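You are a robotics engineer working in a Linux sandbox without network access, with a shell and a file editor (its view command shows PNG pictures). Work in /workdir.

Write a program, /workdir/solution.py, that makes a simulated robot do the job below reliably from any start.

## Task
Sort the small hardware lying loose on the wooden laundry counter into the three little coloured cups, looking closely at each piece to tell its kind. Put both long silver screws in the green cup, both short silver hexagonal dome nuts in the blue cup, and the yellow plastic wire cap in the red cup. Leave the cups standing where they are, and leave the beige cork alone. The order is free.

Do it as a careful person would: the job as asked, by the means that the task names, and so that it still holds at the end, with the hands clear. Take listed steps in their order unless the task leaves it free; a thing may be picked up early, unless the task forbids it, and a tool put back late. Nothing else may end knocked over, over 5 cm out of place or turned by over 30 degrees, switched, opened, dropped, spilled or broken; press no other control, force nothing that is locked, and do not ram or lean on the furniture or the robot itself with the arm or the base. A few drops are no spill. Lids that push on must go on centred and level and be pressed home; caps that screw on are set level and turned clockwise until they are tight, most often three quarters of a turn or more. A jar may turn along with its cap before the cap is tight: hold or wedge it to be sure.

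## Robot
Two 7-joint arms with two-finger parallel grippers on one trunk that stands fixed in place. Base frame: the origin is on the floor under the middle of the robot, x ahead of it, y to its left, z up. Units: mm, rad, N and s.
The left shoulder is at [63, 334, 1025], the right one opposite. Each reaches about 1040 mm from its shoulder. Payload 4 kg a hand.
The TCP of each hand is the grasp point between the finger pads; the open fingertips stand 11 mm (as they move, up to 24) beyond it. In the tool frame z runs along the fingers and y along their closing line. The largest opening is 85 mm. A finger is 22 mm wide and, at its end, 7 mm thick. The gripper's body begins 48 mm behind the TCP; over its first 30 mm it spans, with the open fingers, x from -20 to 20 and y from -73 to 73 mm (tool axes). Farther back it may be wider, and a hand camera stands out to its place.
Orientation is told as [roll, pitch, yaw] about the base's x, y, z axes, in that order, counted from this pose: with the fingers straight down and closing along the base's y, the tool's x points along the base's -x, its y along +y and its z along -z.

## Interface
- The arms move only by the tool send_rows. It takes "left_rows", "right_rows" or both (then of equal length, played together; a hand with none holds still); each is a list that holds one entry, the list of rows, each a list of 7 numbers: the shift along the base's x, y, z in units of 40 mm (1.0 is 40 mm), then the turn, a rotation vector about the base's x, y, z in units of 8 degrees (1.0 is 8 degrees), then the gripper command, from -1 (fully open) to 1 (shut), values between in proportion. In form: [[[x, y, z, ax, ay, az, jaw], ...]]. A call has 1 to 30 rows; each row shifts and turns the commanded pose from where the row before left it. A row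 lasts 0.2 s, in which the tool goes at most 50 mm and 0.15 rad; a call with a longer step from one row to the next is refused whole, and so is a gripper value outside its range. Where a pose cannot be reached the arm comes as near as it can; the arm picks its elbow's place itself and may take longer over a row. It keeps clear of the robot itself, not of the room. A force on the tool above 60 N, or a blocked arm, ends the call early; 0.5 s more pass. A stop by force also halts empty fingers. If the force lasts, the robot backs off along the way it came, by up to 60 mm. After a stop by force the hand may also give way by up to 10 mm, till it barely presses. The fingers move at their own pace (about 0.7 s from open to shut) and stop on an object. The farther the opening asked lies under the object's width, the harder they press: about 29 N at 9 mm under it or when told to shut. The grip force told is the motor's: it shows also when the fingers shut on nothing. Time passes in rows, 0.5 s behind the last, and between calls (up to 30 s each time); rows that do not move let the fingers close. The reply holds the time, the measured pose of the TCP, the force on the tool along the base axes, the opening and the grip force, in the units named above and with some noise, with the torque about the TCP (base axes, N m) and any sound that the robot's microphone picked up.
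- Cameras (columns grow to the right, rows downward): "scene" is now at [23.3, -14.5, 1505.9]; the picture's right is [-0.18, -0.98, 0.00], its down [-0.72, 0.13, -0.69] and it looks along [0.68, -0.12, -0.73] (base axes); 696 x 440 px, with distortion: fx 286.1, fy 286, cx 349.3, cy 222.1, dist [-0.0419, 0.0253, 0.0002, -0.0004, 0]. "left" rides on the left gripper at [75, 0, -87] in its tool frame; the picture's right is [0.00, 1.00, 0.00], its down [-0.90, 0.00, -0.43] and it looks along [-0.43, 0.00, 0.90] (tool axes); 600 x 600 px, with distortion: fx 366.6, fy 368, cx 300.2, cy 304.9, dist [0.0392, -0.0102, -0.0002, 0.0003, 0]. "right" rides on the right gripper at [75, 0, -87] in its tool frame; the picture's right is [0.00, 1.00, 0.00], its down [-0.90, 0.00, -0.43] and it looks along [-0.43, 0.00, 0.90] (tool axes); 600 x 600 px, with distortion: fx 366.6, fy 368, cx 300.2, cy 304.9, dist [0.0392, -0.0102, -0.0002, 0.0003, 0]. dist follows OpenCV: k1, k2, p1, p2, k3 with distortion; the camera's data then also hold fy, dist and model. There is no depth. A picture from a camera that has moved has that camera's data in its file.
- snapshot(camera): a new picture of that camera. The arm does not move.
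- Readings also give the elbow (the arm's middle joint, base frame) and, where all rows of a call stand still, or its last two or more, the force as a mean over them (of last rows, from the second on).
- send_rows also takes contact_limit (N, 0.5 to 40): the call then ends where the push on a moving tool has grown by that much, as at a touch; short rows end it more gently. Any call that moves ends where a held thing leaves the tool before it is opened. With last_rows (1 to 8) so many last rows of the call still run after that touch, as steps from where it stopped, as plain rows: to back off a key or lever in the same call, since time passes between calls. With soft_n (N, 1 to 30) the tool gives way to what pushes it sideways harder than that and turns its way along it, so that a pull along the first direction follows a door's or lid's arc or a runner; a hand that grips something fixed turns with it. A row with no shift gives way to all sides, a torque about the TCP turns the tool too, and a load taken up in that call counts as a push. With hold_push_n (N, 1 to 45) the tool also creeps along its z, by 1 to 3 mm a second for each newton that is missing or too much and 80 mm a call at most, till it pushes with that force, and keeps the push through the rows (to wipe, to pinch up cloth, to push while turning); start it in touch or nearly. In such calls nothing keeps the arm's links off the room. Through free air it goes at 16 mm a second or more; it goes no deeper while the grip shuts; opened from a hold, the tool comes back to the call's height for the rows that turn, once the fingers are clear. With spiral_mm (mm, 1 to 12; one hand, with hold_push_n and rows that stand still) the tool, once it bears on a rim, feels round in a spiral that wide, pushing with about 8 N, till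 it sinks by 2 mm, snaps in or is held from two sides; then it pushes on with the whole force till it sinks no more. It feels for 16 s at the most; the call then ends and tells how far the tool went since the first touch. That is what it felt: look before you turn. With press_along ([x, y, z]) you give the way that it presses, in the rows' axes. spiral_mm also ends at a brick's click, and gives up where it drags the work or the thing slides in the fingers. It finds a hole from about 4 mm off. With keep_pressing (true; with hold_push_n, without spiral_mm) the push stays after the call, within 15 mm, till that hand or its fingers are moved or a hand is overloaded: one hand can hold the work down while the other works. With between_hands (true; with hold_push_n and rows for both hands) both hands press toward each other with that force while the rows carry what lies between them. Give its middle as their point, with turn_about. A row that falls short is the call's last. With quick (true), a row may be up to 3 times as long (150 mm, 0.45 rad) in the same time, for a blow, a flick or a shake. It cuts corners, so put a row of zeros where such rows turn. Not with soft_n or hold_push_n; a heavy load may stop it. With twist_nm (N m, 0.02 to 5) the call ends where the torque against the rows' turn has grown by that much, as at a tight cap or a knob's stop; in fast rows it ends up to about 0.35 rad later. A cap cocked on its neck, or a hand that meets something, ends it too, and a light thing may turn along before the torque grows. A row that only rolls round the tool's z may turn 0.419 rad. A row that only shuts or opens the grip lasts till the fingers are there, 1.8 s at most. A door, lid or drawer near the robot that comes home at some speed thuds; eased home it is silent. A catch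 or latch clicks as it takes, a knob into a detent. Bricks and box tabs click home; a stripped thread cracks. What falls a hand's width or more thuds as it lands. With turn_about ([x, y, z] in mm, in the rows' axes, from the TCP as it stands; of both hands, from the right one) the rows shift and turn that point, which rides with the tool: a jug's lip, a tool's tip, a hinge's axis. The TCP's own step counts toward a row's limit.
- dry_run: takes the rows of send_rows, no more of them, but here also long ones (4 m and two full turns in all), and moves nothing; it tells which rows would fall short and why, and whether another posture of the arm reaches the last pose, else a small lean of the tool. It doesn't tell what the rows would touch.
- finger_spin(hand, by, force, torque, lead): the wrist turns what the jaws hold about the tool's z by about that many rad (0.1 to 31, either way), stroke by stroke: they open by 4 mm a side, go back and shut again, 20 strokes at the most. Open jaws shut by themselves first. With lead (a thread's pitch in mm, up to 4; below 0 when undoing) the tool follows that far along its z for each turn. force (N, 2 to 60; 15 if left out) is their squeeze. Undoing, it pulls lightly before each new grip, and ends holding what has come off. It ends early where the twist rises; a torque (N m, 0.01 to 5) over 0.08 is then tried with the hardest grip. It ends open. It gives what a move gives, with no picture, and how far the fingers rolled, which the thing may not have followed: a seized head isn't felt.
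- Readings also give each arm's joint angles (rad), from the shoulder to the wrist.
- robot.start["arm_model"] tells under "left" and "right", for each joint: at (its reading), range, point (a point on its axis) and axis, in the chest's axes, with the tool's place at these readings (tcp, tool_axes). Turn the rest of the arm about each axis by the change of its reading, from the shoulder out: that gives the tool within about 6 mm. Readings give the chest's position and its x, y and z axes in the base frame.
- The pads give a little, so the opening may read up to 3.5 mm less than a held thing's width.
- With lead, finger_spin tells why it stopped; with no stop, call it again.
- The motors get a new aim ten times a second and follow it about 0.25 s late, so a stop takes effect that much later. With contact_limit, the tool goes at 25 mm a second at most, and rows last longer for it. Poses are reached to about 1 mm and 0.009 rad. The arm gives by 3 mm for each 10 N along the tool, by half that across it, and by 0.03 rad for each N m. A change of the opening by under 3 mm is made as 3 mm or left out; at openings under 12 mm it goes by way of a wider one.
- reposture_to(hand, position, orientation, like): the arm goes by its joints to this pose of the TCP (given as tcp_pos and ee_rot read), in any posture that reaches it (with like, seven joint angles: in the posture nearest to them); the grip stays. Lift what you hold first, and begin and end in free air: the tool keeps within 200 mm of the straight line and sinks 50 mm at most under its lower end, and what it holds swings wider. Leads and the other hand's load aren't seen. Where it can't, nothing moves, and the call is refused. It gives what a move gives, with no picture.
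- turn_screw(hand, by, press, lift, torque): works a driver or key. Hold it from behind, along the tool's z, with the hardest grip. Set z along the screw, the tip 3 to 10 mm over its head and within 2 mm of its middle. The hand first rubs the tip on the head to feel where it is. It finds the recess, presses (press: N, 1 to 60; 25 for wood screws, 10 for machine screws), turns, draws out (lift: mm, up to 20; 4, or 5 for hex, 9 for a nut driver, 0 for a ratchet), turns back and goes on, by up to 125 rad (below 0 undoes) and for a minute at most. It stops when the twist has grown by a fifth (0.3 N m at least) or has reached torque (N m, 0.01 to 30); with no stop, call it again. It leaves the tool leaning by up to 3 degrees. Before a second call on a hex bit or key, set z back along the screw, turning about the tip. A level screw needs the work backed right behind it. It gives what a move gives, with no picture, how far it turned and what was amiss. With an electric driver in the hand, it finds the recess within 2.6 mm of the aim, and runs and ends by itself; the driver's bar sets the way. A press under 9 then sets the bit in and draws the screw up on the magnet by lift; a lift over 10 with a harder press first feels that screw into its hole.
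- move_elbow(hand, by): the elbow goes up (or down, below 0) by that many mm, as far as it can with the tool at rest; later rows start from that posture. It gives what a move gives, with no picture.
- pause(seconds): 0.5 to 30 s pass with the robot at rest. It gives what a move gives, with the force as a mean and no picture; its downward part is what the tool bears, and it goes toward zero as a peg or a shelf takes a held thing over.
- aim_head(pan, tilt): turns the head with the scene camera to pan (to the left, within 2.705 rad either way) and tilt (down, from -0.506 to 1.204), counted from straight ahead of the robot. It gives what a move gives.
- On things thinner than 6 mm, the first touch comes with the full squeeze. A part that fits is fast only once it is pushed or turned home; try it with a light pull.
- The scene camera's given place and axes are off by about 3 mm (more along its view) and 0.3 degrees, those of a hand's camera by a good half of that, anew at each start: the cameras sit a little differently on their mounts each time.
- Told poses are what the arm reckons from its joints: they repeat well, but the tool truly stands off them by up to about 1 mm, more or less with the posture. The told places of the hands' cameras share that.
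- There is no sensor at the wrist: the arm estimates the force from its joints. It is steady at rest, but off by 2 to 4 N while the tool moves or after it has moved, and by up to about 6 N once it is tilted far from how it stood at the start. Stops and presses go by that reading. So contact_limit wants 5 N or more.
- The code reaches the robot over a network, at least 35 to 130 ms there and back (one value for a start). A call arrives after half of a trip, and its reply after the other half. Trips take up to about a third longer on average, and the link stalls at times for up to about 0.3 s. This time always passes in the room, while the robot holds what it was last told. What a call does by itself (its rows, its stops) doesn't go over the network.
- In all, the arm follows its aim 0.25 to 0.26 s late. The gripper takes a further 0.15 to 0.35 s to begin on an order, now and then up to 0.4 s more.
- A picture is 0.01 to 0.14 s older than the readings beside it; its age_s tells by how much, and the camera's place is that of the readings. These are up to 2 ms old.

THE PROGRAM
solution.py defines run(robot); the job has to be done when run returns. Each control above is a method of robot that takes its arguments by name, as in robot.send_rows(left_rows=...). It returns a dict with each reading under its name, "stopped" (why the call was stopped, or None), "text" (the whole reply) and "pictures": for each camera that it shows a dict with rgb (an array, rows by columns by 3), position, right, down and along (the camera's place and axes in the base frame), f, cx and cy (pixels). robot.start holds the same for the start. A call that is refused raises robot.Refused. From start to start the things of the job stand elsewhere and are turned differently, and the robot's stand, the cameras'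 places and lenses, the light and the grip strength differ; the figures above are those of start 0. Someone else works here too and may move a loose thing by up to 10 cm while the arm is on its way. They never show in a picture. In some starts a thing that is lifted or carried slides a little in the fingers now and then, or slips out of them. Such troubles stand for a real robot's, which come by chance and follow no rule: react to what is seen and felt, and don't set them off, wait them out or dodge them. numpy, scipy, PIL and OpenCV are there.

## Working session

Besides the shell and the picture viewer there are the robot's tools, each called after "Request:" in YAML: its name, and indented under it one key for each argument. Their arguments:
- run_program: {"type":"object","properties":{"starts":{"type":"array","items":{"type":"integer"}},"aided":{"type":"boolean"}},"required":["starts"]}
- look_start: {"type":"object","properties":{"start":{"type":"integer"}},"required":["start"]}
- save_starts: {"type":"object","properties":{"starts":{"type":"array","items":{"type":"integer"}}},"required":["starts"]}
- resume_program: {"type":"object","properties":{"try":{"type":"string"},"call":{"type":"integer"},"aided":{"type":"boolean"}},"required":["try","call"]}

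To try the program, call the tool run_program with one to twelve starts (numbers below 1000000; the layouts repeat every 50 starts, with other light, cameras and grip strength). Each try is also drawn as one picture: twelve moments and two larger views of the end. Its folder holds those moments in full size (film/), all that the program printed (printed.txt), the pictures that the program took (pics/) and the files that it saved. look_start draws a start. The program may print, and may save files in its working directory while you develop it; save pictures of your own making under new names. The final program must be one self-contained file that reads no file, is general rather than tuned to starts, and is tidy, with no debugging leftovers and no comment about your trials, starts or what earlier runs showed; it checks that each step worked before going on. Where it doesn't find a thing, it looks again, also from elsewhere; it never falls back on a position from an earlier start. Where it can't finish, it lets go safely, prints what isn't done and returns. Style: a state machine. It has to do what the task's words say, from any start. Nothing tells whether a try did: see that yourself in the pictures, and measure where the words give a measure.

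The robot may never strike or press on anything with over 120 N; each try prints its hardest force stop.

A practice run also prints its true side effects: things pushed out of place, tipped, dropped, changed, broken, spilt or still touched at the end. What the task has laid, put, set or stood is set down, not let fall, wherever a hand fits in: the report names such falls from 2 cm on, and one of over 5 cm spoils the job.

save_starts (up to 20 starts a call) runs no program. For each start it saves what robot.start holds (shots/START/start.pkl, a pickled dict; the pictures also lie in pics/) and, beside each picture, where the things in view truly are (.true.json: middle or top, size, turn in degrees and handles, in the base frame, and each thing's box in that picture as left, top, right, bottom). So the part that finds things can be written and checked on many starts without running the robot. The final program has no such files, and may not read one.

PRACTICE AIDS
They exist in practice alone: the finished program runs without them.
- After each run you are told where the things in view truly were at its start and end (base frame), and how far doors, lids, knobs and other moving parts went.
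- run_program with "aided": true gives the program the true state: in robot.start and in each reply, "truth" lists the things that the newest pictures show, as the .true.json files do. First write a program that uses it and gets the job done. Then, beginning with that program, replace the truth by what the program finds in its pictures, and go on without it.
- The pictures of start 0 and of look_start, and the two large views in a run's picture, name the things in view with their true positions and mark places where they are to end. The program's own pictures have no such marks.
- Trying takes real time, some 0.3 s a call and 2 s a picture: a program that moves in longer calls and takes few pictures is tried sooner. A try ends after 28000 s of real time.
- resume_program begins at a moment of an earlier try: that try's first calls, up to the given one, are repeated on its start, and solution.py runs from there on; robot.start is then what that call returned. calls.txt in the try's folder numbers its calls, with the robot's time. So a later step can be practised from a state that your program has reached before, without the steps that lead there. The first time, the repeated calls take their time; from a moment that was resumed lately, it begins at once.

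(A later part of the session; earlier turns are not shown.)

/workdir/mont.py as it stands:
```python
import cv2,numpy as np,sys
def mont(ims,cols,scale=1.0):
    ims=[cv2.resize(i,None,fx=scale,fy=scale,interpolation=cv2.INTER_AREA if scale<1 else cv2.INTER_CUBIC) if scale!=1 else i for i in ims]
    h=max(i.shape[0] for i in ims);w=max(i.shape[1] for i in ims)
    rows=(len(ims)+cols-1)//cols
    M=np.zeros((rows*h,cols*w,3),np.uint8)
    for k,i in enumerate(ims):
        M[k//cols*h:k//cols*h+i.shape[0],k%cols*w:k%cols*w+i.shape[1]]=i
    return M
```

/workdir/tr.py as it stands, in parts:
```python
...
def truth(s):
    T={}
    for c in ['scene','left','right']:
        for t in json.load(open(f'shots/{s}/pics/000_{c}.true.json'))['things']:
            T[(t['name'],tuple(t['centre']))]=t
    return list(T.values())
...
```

Request:
run_program:
  starts: [0]
  aided: true

```text
start 0: the program crashed; ended at 57 s after 45 calls; force stops 0; side effects: none; picture: runs/004_start0/film.png
truly, at the start (base frame, mm): wood screw middle [631.0, -159.0, 903.0], turned 159.0 degrees; muffin cup middle [702.0, -233.0, 916.0], turned -17.0 degrees; wood screw middle [582.0, 19.0, 903.0], turned 167.0 degrees; cap nut middle [565.0, -258.0, 906.0], turned -146.0 degrees; muffin cup middle [817.0, -170.0, 916.0], turned 142.0 degrees; cap nut middle [683.0, -73.0, 906.0], turned -150.0 degrees; wire cap middle [611.0, -223.0, 911.0], turned 112.0 degrees; muffin cup middle [765.0, 18.0, 916.0], turned 160.0 degrees; empty root soda can middle [560.0, -510.0, 961.0], turned 120.0 degrees; cap nut middle [315.0, -600.0, 1155.0], turned -177.0 degrees; nuts drawer middle [349.0, -622.0, 1162.0], slid to 0.0 (shut 0.0, open 100.0); felt pad middle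 [383.0, -600.0, 1283.0], turned 178.0 degrees; shelf pins drawer middle [349.0, -622.0, 1229.0], slid to 0.0 (shut 0.0, open 100.0); felt pad middle [315.0, -600.0, 1283.0], turned 177.0 degrees; felt pad middle [349.0, -618.0, 1283.0], turned 179.0 degrees; bumpers drawer middle [230.0, -622.0, 1162.0], slid to 0.0 (shut 0.0, open 100.0)
truly, at the end (base frame, mm): wood screw middle [702.0, -232.0, 911.0], turned 96.0 degrees; muffin cup middle [702.0, -233.0, 916.0], turned -17.0 degrees; wood screw middle [582.0, 19.0, 903.0], turned 167.0 degrees; cap nut middle [565.0, -258.0, 906.0], turned -146.0 degrees; muffin cup middle [817.0, -170.0, 916.0], turned 142.0 degrees; cap nut middle [683.0, -73.0, 906.0], turned -150.0 degrees; wire cap middle [611.0, -223.0, 911.0], turned 112.0 degrees; muffin cup middle [765.0, 18.0, 916.0], turned 160.0 degrees; peg drawer middle [683.0, -205.0, 735.0], slid to 0.0 (shut 0.0, open 450.0); empty root soda can middle [560.0, -510.0, 961.0], turned 120.0 degrees; iron cord middle [1007.0, -202.0, 913.0]; rechargeable battery middle [720.0, -541.0, 907.0], turned 106.0 degrees; rechargeable battery middle [720.0, -576.0, 907.0], turned 114.0 degrees; tea towel middle [900.0, -300.0, 1257.0], its own corners [[915.0, -446.0, 1171.0], [916.0, -176.0, 1146.0], [874.0, -158.0, 1161.0], [892.0, -434.0, 1145.0]], 15% lying open; battery charger middle [900.0, -520.0, 923.0], turned -90.0 degrees; battery charger cord middle [1023.0, -413.0, 907.0]
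truly, parts that move: nuts drawer slides from 0 (shut) to 100 (open) mm: 0 at the start, 0 to 0 on the way, 0 at the end; shelf pins drawer slides from 0 (shut) to 100 (open) mm: 0 at the start, 0 to 0 on the way, 0 at the end; bumpers drawer slides from 0 (shut) to 100 (open) mm: 0 at the start, 0 to 0 on the way, 0 at the end; felt pads drawer slides from 0 (shut) to 100 (open) mm: 0 at the start, 0 to 0 on the way, 0 at the end; wire caps drawer slides from 0 (shut) to 100 (open) mm: 0 at the start, 0 to 0 on the way, 0 at the end; left minus contact slides from 0 (shut) to 4 (open) mm: -0 at the start, -0 to -0 on the way, -0 at the end; peg drawer slides from 0 (shut) to 450 (open) mm: 0 at the start, 0 to 0 on the way, 0 at the end; iron heat dial turns from 0 (shut) to 270 (open) degrees: 0 at the start, 0 to 0 on the way, 0 at the end
1. -159.  970.] n 10 err [-0.7  0.7 -0.2] 0.006 None t 43.8 F [-0.6, 0.4, 0.7] w 22.4 0.1 q [-2.543, -0.857, -2.271, 0.986, -0.621, 1.522, 1.304] el [316.2, -135.9, 1296.1]
right go [ 631. -159.  932.] n 1 err [ 0.3 -1.   0.1] 0.009 None t 44.6 F [0.4, 1.0, 0.1] w 22.4 0.0 q [-2.541, -0.89, -2.295, 1.042, -0.621, 1.449, 1.307] el [323.0, -129.8, 1285.9]
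right go [ 631. -159.  920.] n 7 err [0.1 0.3 3.1] 0.004 stopped in row 7 (right hand): the force on the tool changed by as much as was asked; the commanded pose now lies on the row's line, as far along as the tool got t 46.9 F [-0.9, 1.4, 0.6] w 22.4 0.0 q [-2.532, -0.892, -2.295, 1.073, -0.634, 1.414, 1.326] el [321.9, -127.9, 1285.0]
right go [ 631. -159.  925.] n 1 err [-0.2  0.2 -0.2] 0.006 None t 47.7 F [-0.4, 1.3, -0.1] w 22.4 0.1 q [-2.529, -0.894, -2.292, 1.066, -0.628, 1.421, 1.321] el [321.9, -127.0, 1285.1]
right go [ 631. -159.  925.] n 1 err [ 0.  -0.1 -0.1] 0.007 None t 49.0 F [-0.6, 1.5, 0.1] w 4.9 26.6 q [-2.539, -0.895, -2.297, 1.061, -0.634, 1.429, 1.325] el [323.9, -128.9, 1284.1]
right go [ 631. -159.  970.] n 2 err [-0.2 -0.8  0.5] 0.005 None t 50.0 F [0.7, 0.7, -0.5] w 4.9 25.9 q [-2.545, -0.857, -2.272, 0.983, -0.618, 1.525, 1.3] el [317.0, -136.0, 1297.0]
tilt 0
right go [ 702. -233.  974.] n 8 err [ 0.4  0.9 -0.7] 0.01 None t 52.3 F [-0.2, 0.8, 0.4] w 4.9 26.2 q [-2.793, -1.028, -2.159, 0.595, -0.803, 1.738, 0.288] el [396.0, -191.9, 1237.2]
right go [ 702. -233.  940.] n 7 err [-0.6  0.7  0.6] 0.005 None t 54.3 F [-0.4, 0.1, 0.1] w 4.9 26.0 q [-2.747, -1.042, -2.145, 0.719, -0.81, 1.641, 0.347] el [392.0, -176.0, 1233.1]
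right go [ 701. -232.  941.] n 1 err [ 0.  -0.1  0.2] 0.006 None t 55.7 F [-0.6, 0.4, 0.0] w 12.9 0.1 q [-2.751, -1.038, -2.149, 0.724, -0.813, 1.637, 0.353] el [392.0, -176.9, 1234.0]
head pan, tilt: [-0.182, 0.813]
right go [ 702. -233.  974.] n 2 err [ 0.  -0.5 -0.3] 0.008 None t 56.7 F [0.1, 0.9, -0.8] w 12.9 0.1 q [-2.78, -1.023, -2.14, 0.62, -0.812, 1.726, 0.302] el [392.9, -188.0, 1238.9]
Traceback (most recent call last):
  File "solution.py", line 75, in run
    print([(x['name'],x['centre'],x['tilt'],x['yaw']) for x in r['truth'] if np.linalg.norm(np.array(x['centre'][:2])-k)<40])
                                  ~^^^^^^^^
KeyError: 'tilt'
```

```bash
cd /workdir; ls runs/004_start0/pics/*.png | tr '\n' ' '; python3 -c "
from mont import *
import glob
f=sorted(glob.glob('runs/004_start0/pics/*.png'))[3:]
cv2.imwrite('v/a.png',mont([cv2.imread(x) for x in f[:4]],2))
cv2.imwrite('v/b.png',mont([cv2.imread(x) for x in f[4:10]],3))
cv2.imwrite('v/c.png',mont([cv2.imread(x) for x in f[11:17]],3))
"
```

```text
runs/004_start0/pics/000_left.png runs/004_start0/pics/000_right.png runs/004_start0/pics/000_scene.png runs/004_start0/pics/011_left.png runs/004_start0/pics/013_left.png runs/004_start0/pics/015_left.png runs/004_start0/pics/018_left.png runs/004_start0/pics/023_right.png runs/004_start0/pics/025_right.png runs/004_start0/pics/027_right.png runs/004_start0/pics/030_right.png runs/004_start0/pics/032_right.png runs/004_start0/pics/034_right.png runs/004_start0/pics/037_right.png runs/004_start0/pics/040_right.png runs/004_start0/pics/044_right.png runs/004_start0/pics/046_right.png runs/004_start0/pics/048_right.png runs/004_start0/pics/051_right.png runs/004_start0/pics/054_right.png 
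```

View /workdir/v/a.png

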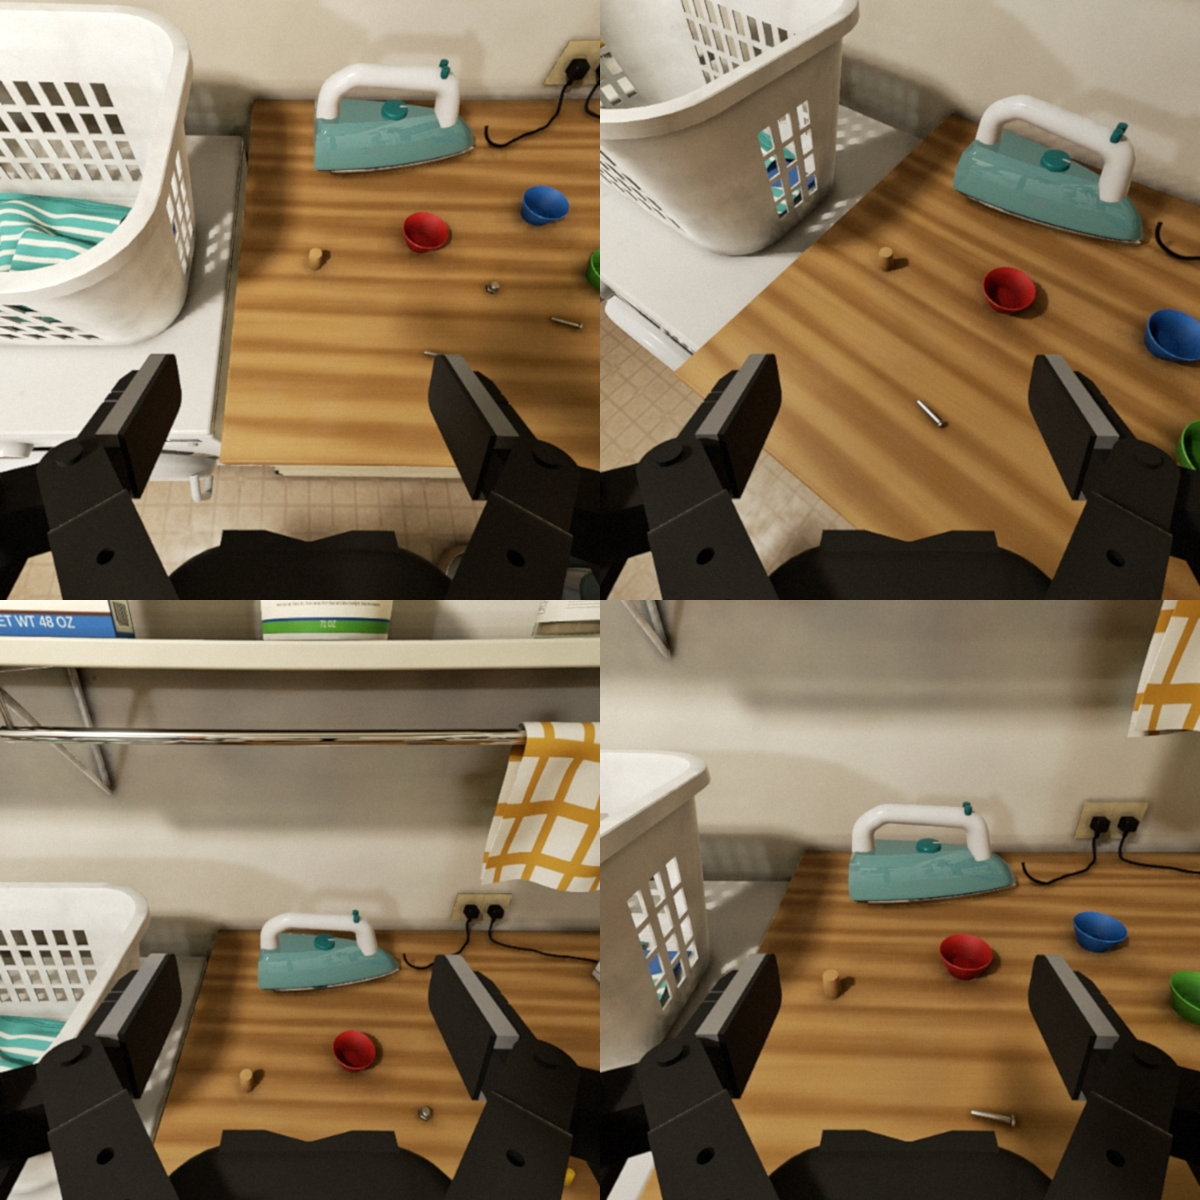

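View /workdir/v/b.png

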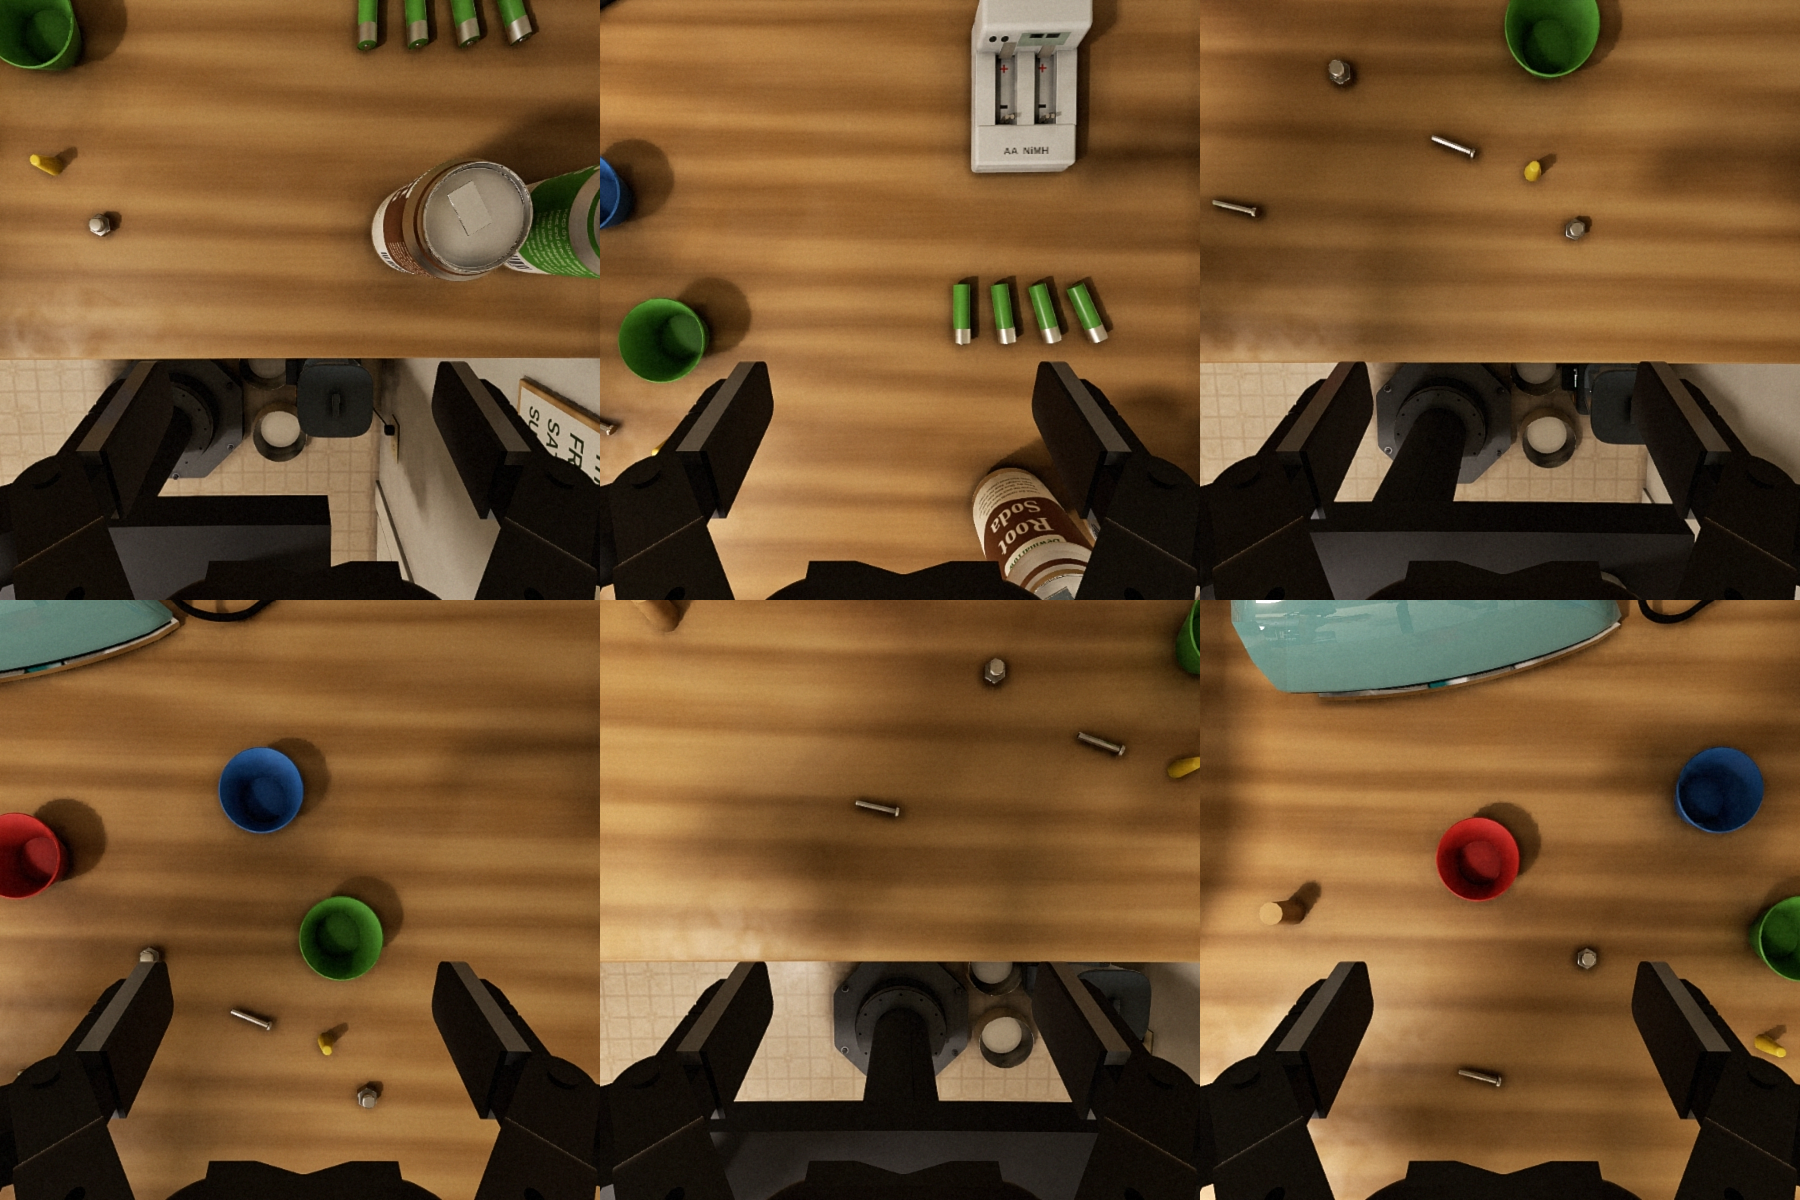

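View /workdir/v/c.png

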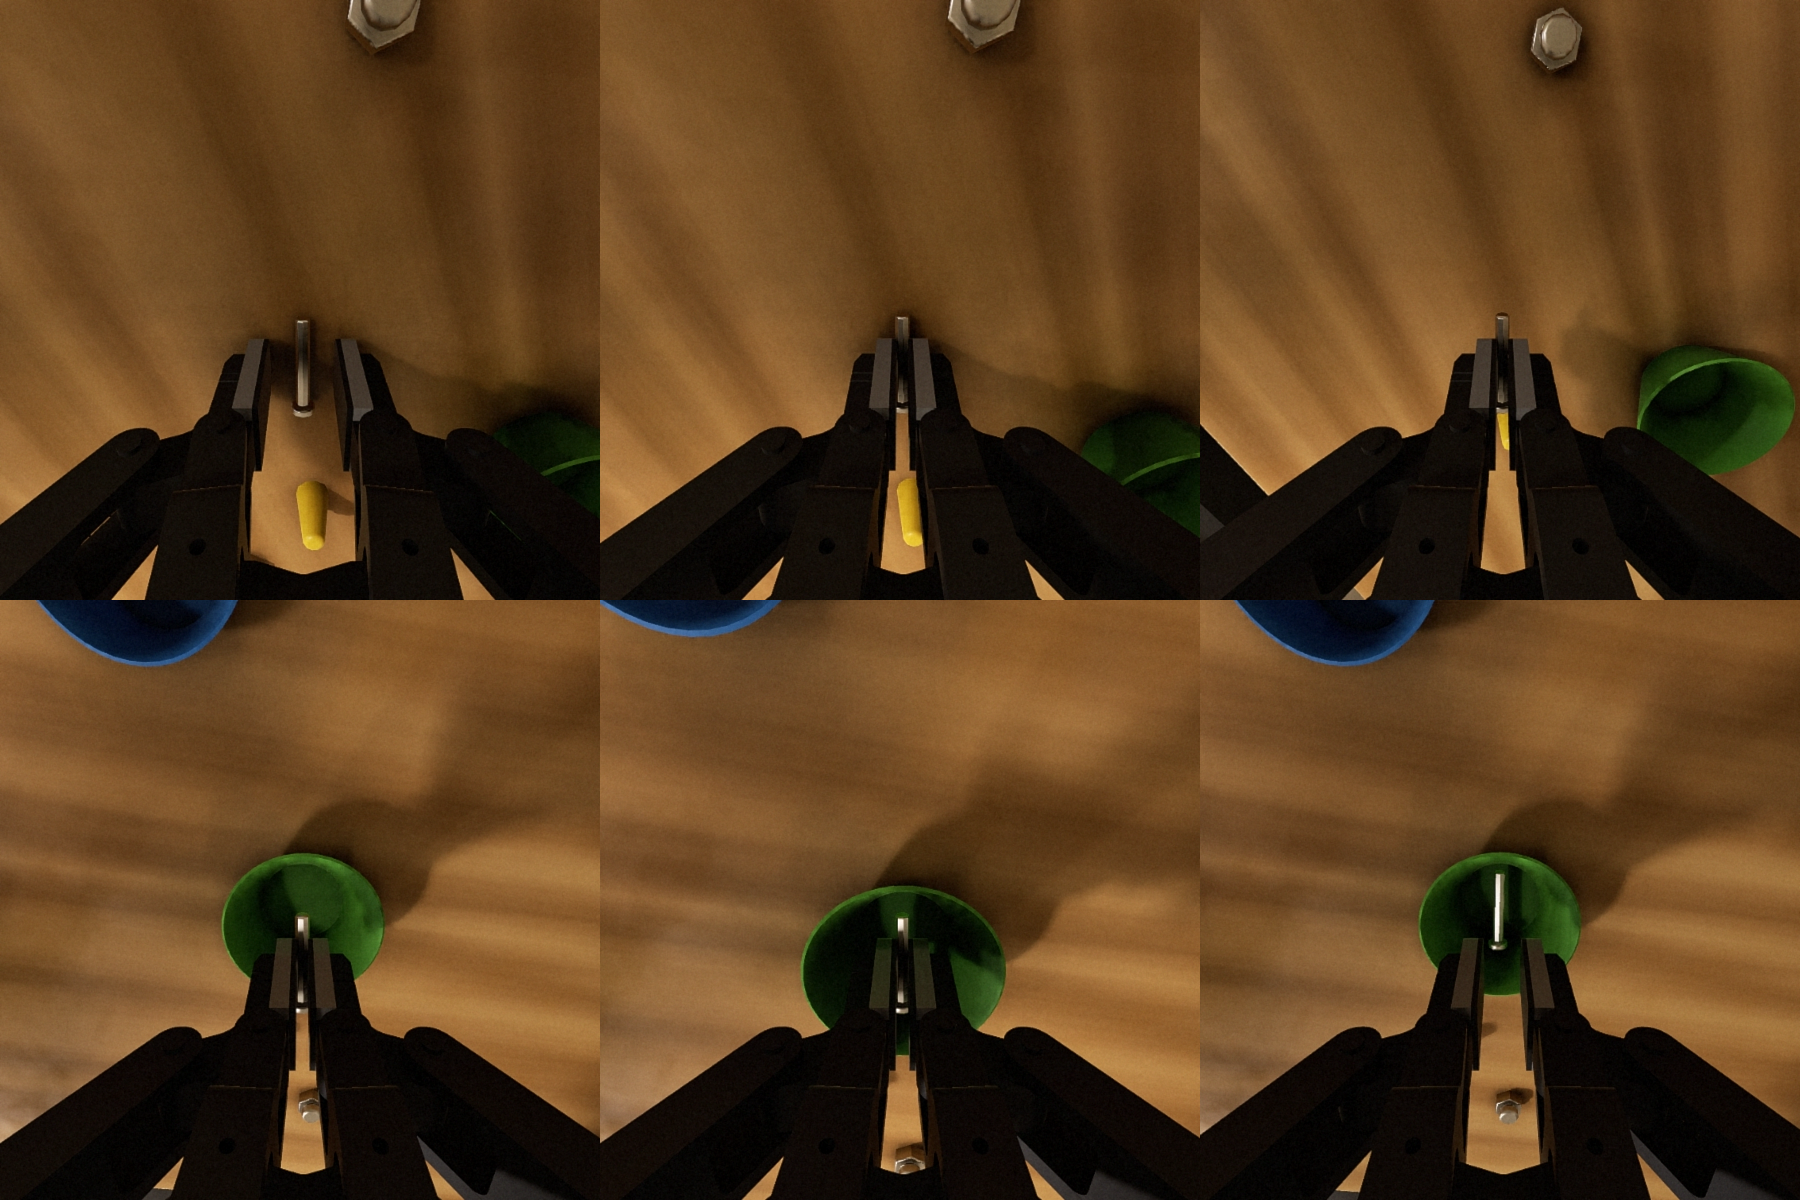

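```bash
cd /workdir; cat > geo.py <<'E'
import json,cv2,numpy as np
class Cam:
    def __init__(s,f):
        d=json.load(open(f[:-4]+'.json'));s.d=d;s.im=cv2.imread(f)
        s.p=np.array(d['position']);s.R=np.array([d['right'],d['down'],d['along']])
        s.K=np.array([[d['f'],0,d['cx']],[0,d['fy'],d['cy']],[0,0,1]]);s.D=np.array(d['dist'],float)
    def proj(s,P):
        P=np.asarray(P,float);c=(P-s.p)@s.R.T
        x=c[...,0]/c[...,2];y=c[...,1]/c[...,2];r=x*x+y*y;k1,k2,p1,p2,k3=s.D
        g=1+k1*r+k2*r*r
        return np.stack([s.K[0,0]*(x*g+2*p1*x*y+p2*(r+2*x*x))+s.K[0,2],s.K[1,1]*(y*g+p1*(r+2*y*y)+2*p2*x*y)+s.K[1,2]],-1)
    def ray(s,uv):
        n=cv2.undistortPoints(np.array(uv,float).reshape(-1,1,2),s.K,s.D).reshape(-1,2)
        return (np.c_[n,np.ones(len(n))]@s.R).squeeze()
    def hit(s,uv,z=900):
        r=s.ray(uv);return s.p+r*((z-s.p[2])/r[...,2])[...,None]
    def rect(s,c,half,z,res):
        a=np.arange(-half,half,res);X,Y=np.meshgrid(c[0]-a,c[1]-a,indexing='ij')
        m=s.proj(np.stack([X,Y,X*0+z],-1)).astype(np.float32)
        return cv2.remap(s.im,m[...,0],m[...,1],cv2.INTER_CUBIC)
def tri(cs,uvs):
    A=0;b=0
    for c,u in zip(cs,uvs):
        r=c.ray(u);r/=np.linalg.norm(r);M=np.eye(3)-np.outer(r,r);A=A+M;b=b+M@c.p
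    return np.linalg.solve(A,b).round()
E
python3 - <<'E'
from geo import *;from mont import *
P='runs/004_start0/pics/'
a,b,c,d=[Cam(P+x+'_left.png') for x in ['011','013','015','018']]
print('counter corners',a.hit([222,462]),a.hit([252,99]))
print('basket far right top',tri([a,c,d],[(189,50),(148,305),(108,170)]))
for z in (1130,1150,1170):print('basket rim',z,a.hit([[189,60],[172,150],[152,220],[100,262],[0,285]],z).round().tolist())
print('iron handle btn',tri([a,b,c,d],[(444,62),(521,125),(356,311),(368,203)]),'iron front',a.hit([[317,171],[400,168],[472,150]]).round())
print('towel corner',tri([c,d],[(484,281),(529,136)]))
for x in (800,850,880,900):
    r=c.ray([300,52]);q=c.ray([300,138]);print(x,'shelf',(c.p+r*(x-c.p[0])/r[0]).round(),'rail',(c.p+q*(x-c.p[0])/q[0]).round())
s=Cam(P+'000_scene.png')
ims=[]
for n,cc in (('030',(702,-233)),('048',(702,-233)),('034',(765,18))):
  k=Cam(P+n+'_right.png')
  for z in (930,904):
    im=k.rect(cc,45,z,0.25);im=np.clip(im*1.6,0,255).astype(np.uint8)
    for r in (15,20,25,30):cv2.circle(im,(180,180),r*4,(255,255,255),1)
    ims.append(im)
cv2.imwrite('v/a.png',mont(ims[::2]+ims[1::2],3))
E
```

```text
counter corners [454.24268037 289.61241892 900.        ] [1092.5927939   291.44959269  900.        ]
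basket far right top [ 885.  330. 1111.]
basket rim 1130 [[821.0, 314.0, 1130.0], [694.0, 313.0, 1130.0], [617.0, 317.0, 1130.0], [578.0, 348.0, 1130.0], [558.0, 413.0, 1130.0]]
basket rim 1150 [[787.0, 304.0, 1150.0], [671.0, 303.0, 1150.0], [601.0, 307.0, 1150.0], [565.0, 336.0, 1150.0], [547.0, 395.0, 1150.0]]
basket rim 1170 [[754.0, 294.0, 1170.0], [648.0, 294.0, 1170.0], [585.0, 297.0, 1170.0], [552.0, 323.0, 1170.0], [536.0, 377.0, 1170.0]]
iron handle btn [ 968.   -3. 1043.] iron front [[ 909.  171.  900.]
 [ 916.   29.  900.]
 [ 957. -101.  900.]]
towel corner [ 909. -178. 1145.]
800 shelf [ 800.   99. 1432.] rail [ 800.   99. 1367.]
850 shelf [ 850.   99. 1432.] rail [ 850.   99. 1358.]
880 shelf [ 880.   99. 1431.] rail [ 880.   99. 1352.]
900 shelf [ 900.   99. 1431.] rail [ 900.   99. 1349.]
```

View /workdir/v/a.png

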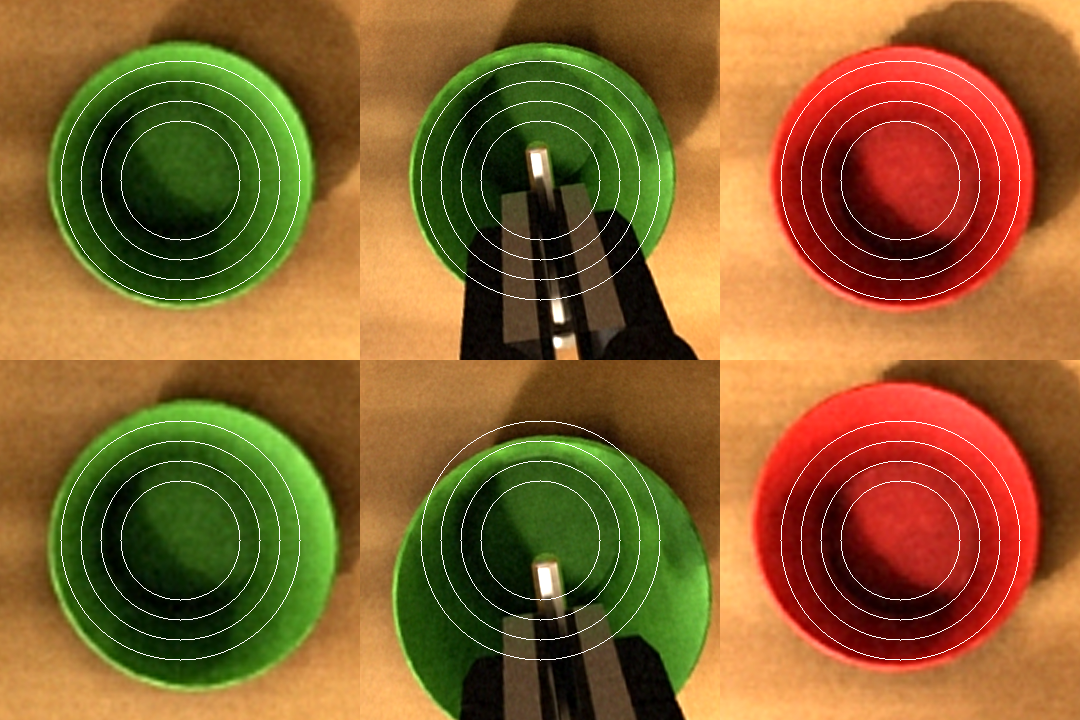

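```bash
cd /workdir; cat > t1.py <<'E'
from geo import *;from mont import *;from tr import truth
import pickle,sys
def load(s,c):
    k=Cam(f'shots/{s}/pics/000_{c}.png');k.im=pickle.load(open(f'shots/{s}/start.pkl','rb'))['pictures'][c]['rgb'][:,:,::-1].copy();return k
out={n:[] for n in ['cap nut','wood screw','wire cap','cork']}
for s in range(30):
    for c in ['left','right']:
        k=load(s,c)
        for t in truth(s):
            if t['name'] in out and t['centre'][2]<1000:
                u=k.proj(t['centre'])
                if 30<u[0]<570 and 30<u[1]<335 or (210<u[0]<390 and u[1]<500):
                    im=k.rect(t['centre'],30,t['centre'][2],0.5)
                    f=cv2.GaussianBlur(im.astype(np.float32),(0,0),1)+8
                    L=np.log(f);a=L[...,2]-L[...,1];b=L[...,1]-L[...,0]
                    v=np.dstack([128+(L[...,1]-np.median(L[...,1]))*0,128+(b-np.median(b))*250,128+(a-np.median(a))*400]).clip(0,255).astype(np.uint8)
                    out[t['name']].append(np.vstack([im,v]))
L=[]
for n,v in out.items():
    print(n,len(v));v=v[::max(1,len(v)//14)][:14];L+=v+[v[0]*0]*(14-len(v))
cv2.imwrite('v/a.png',mont(L,14))
E
python3 t1.py
```

```text
cap nut 46
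wood screw 48
wire cap 27
cork 17
```

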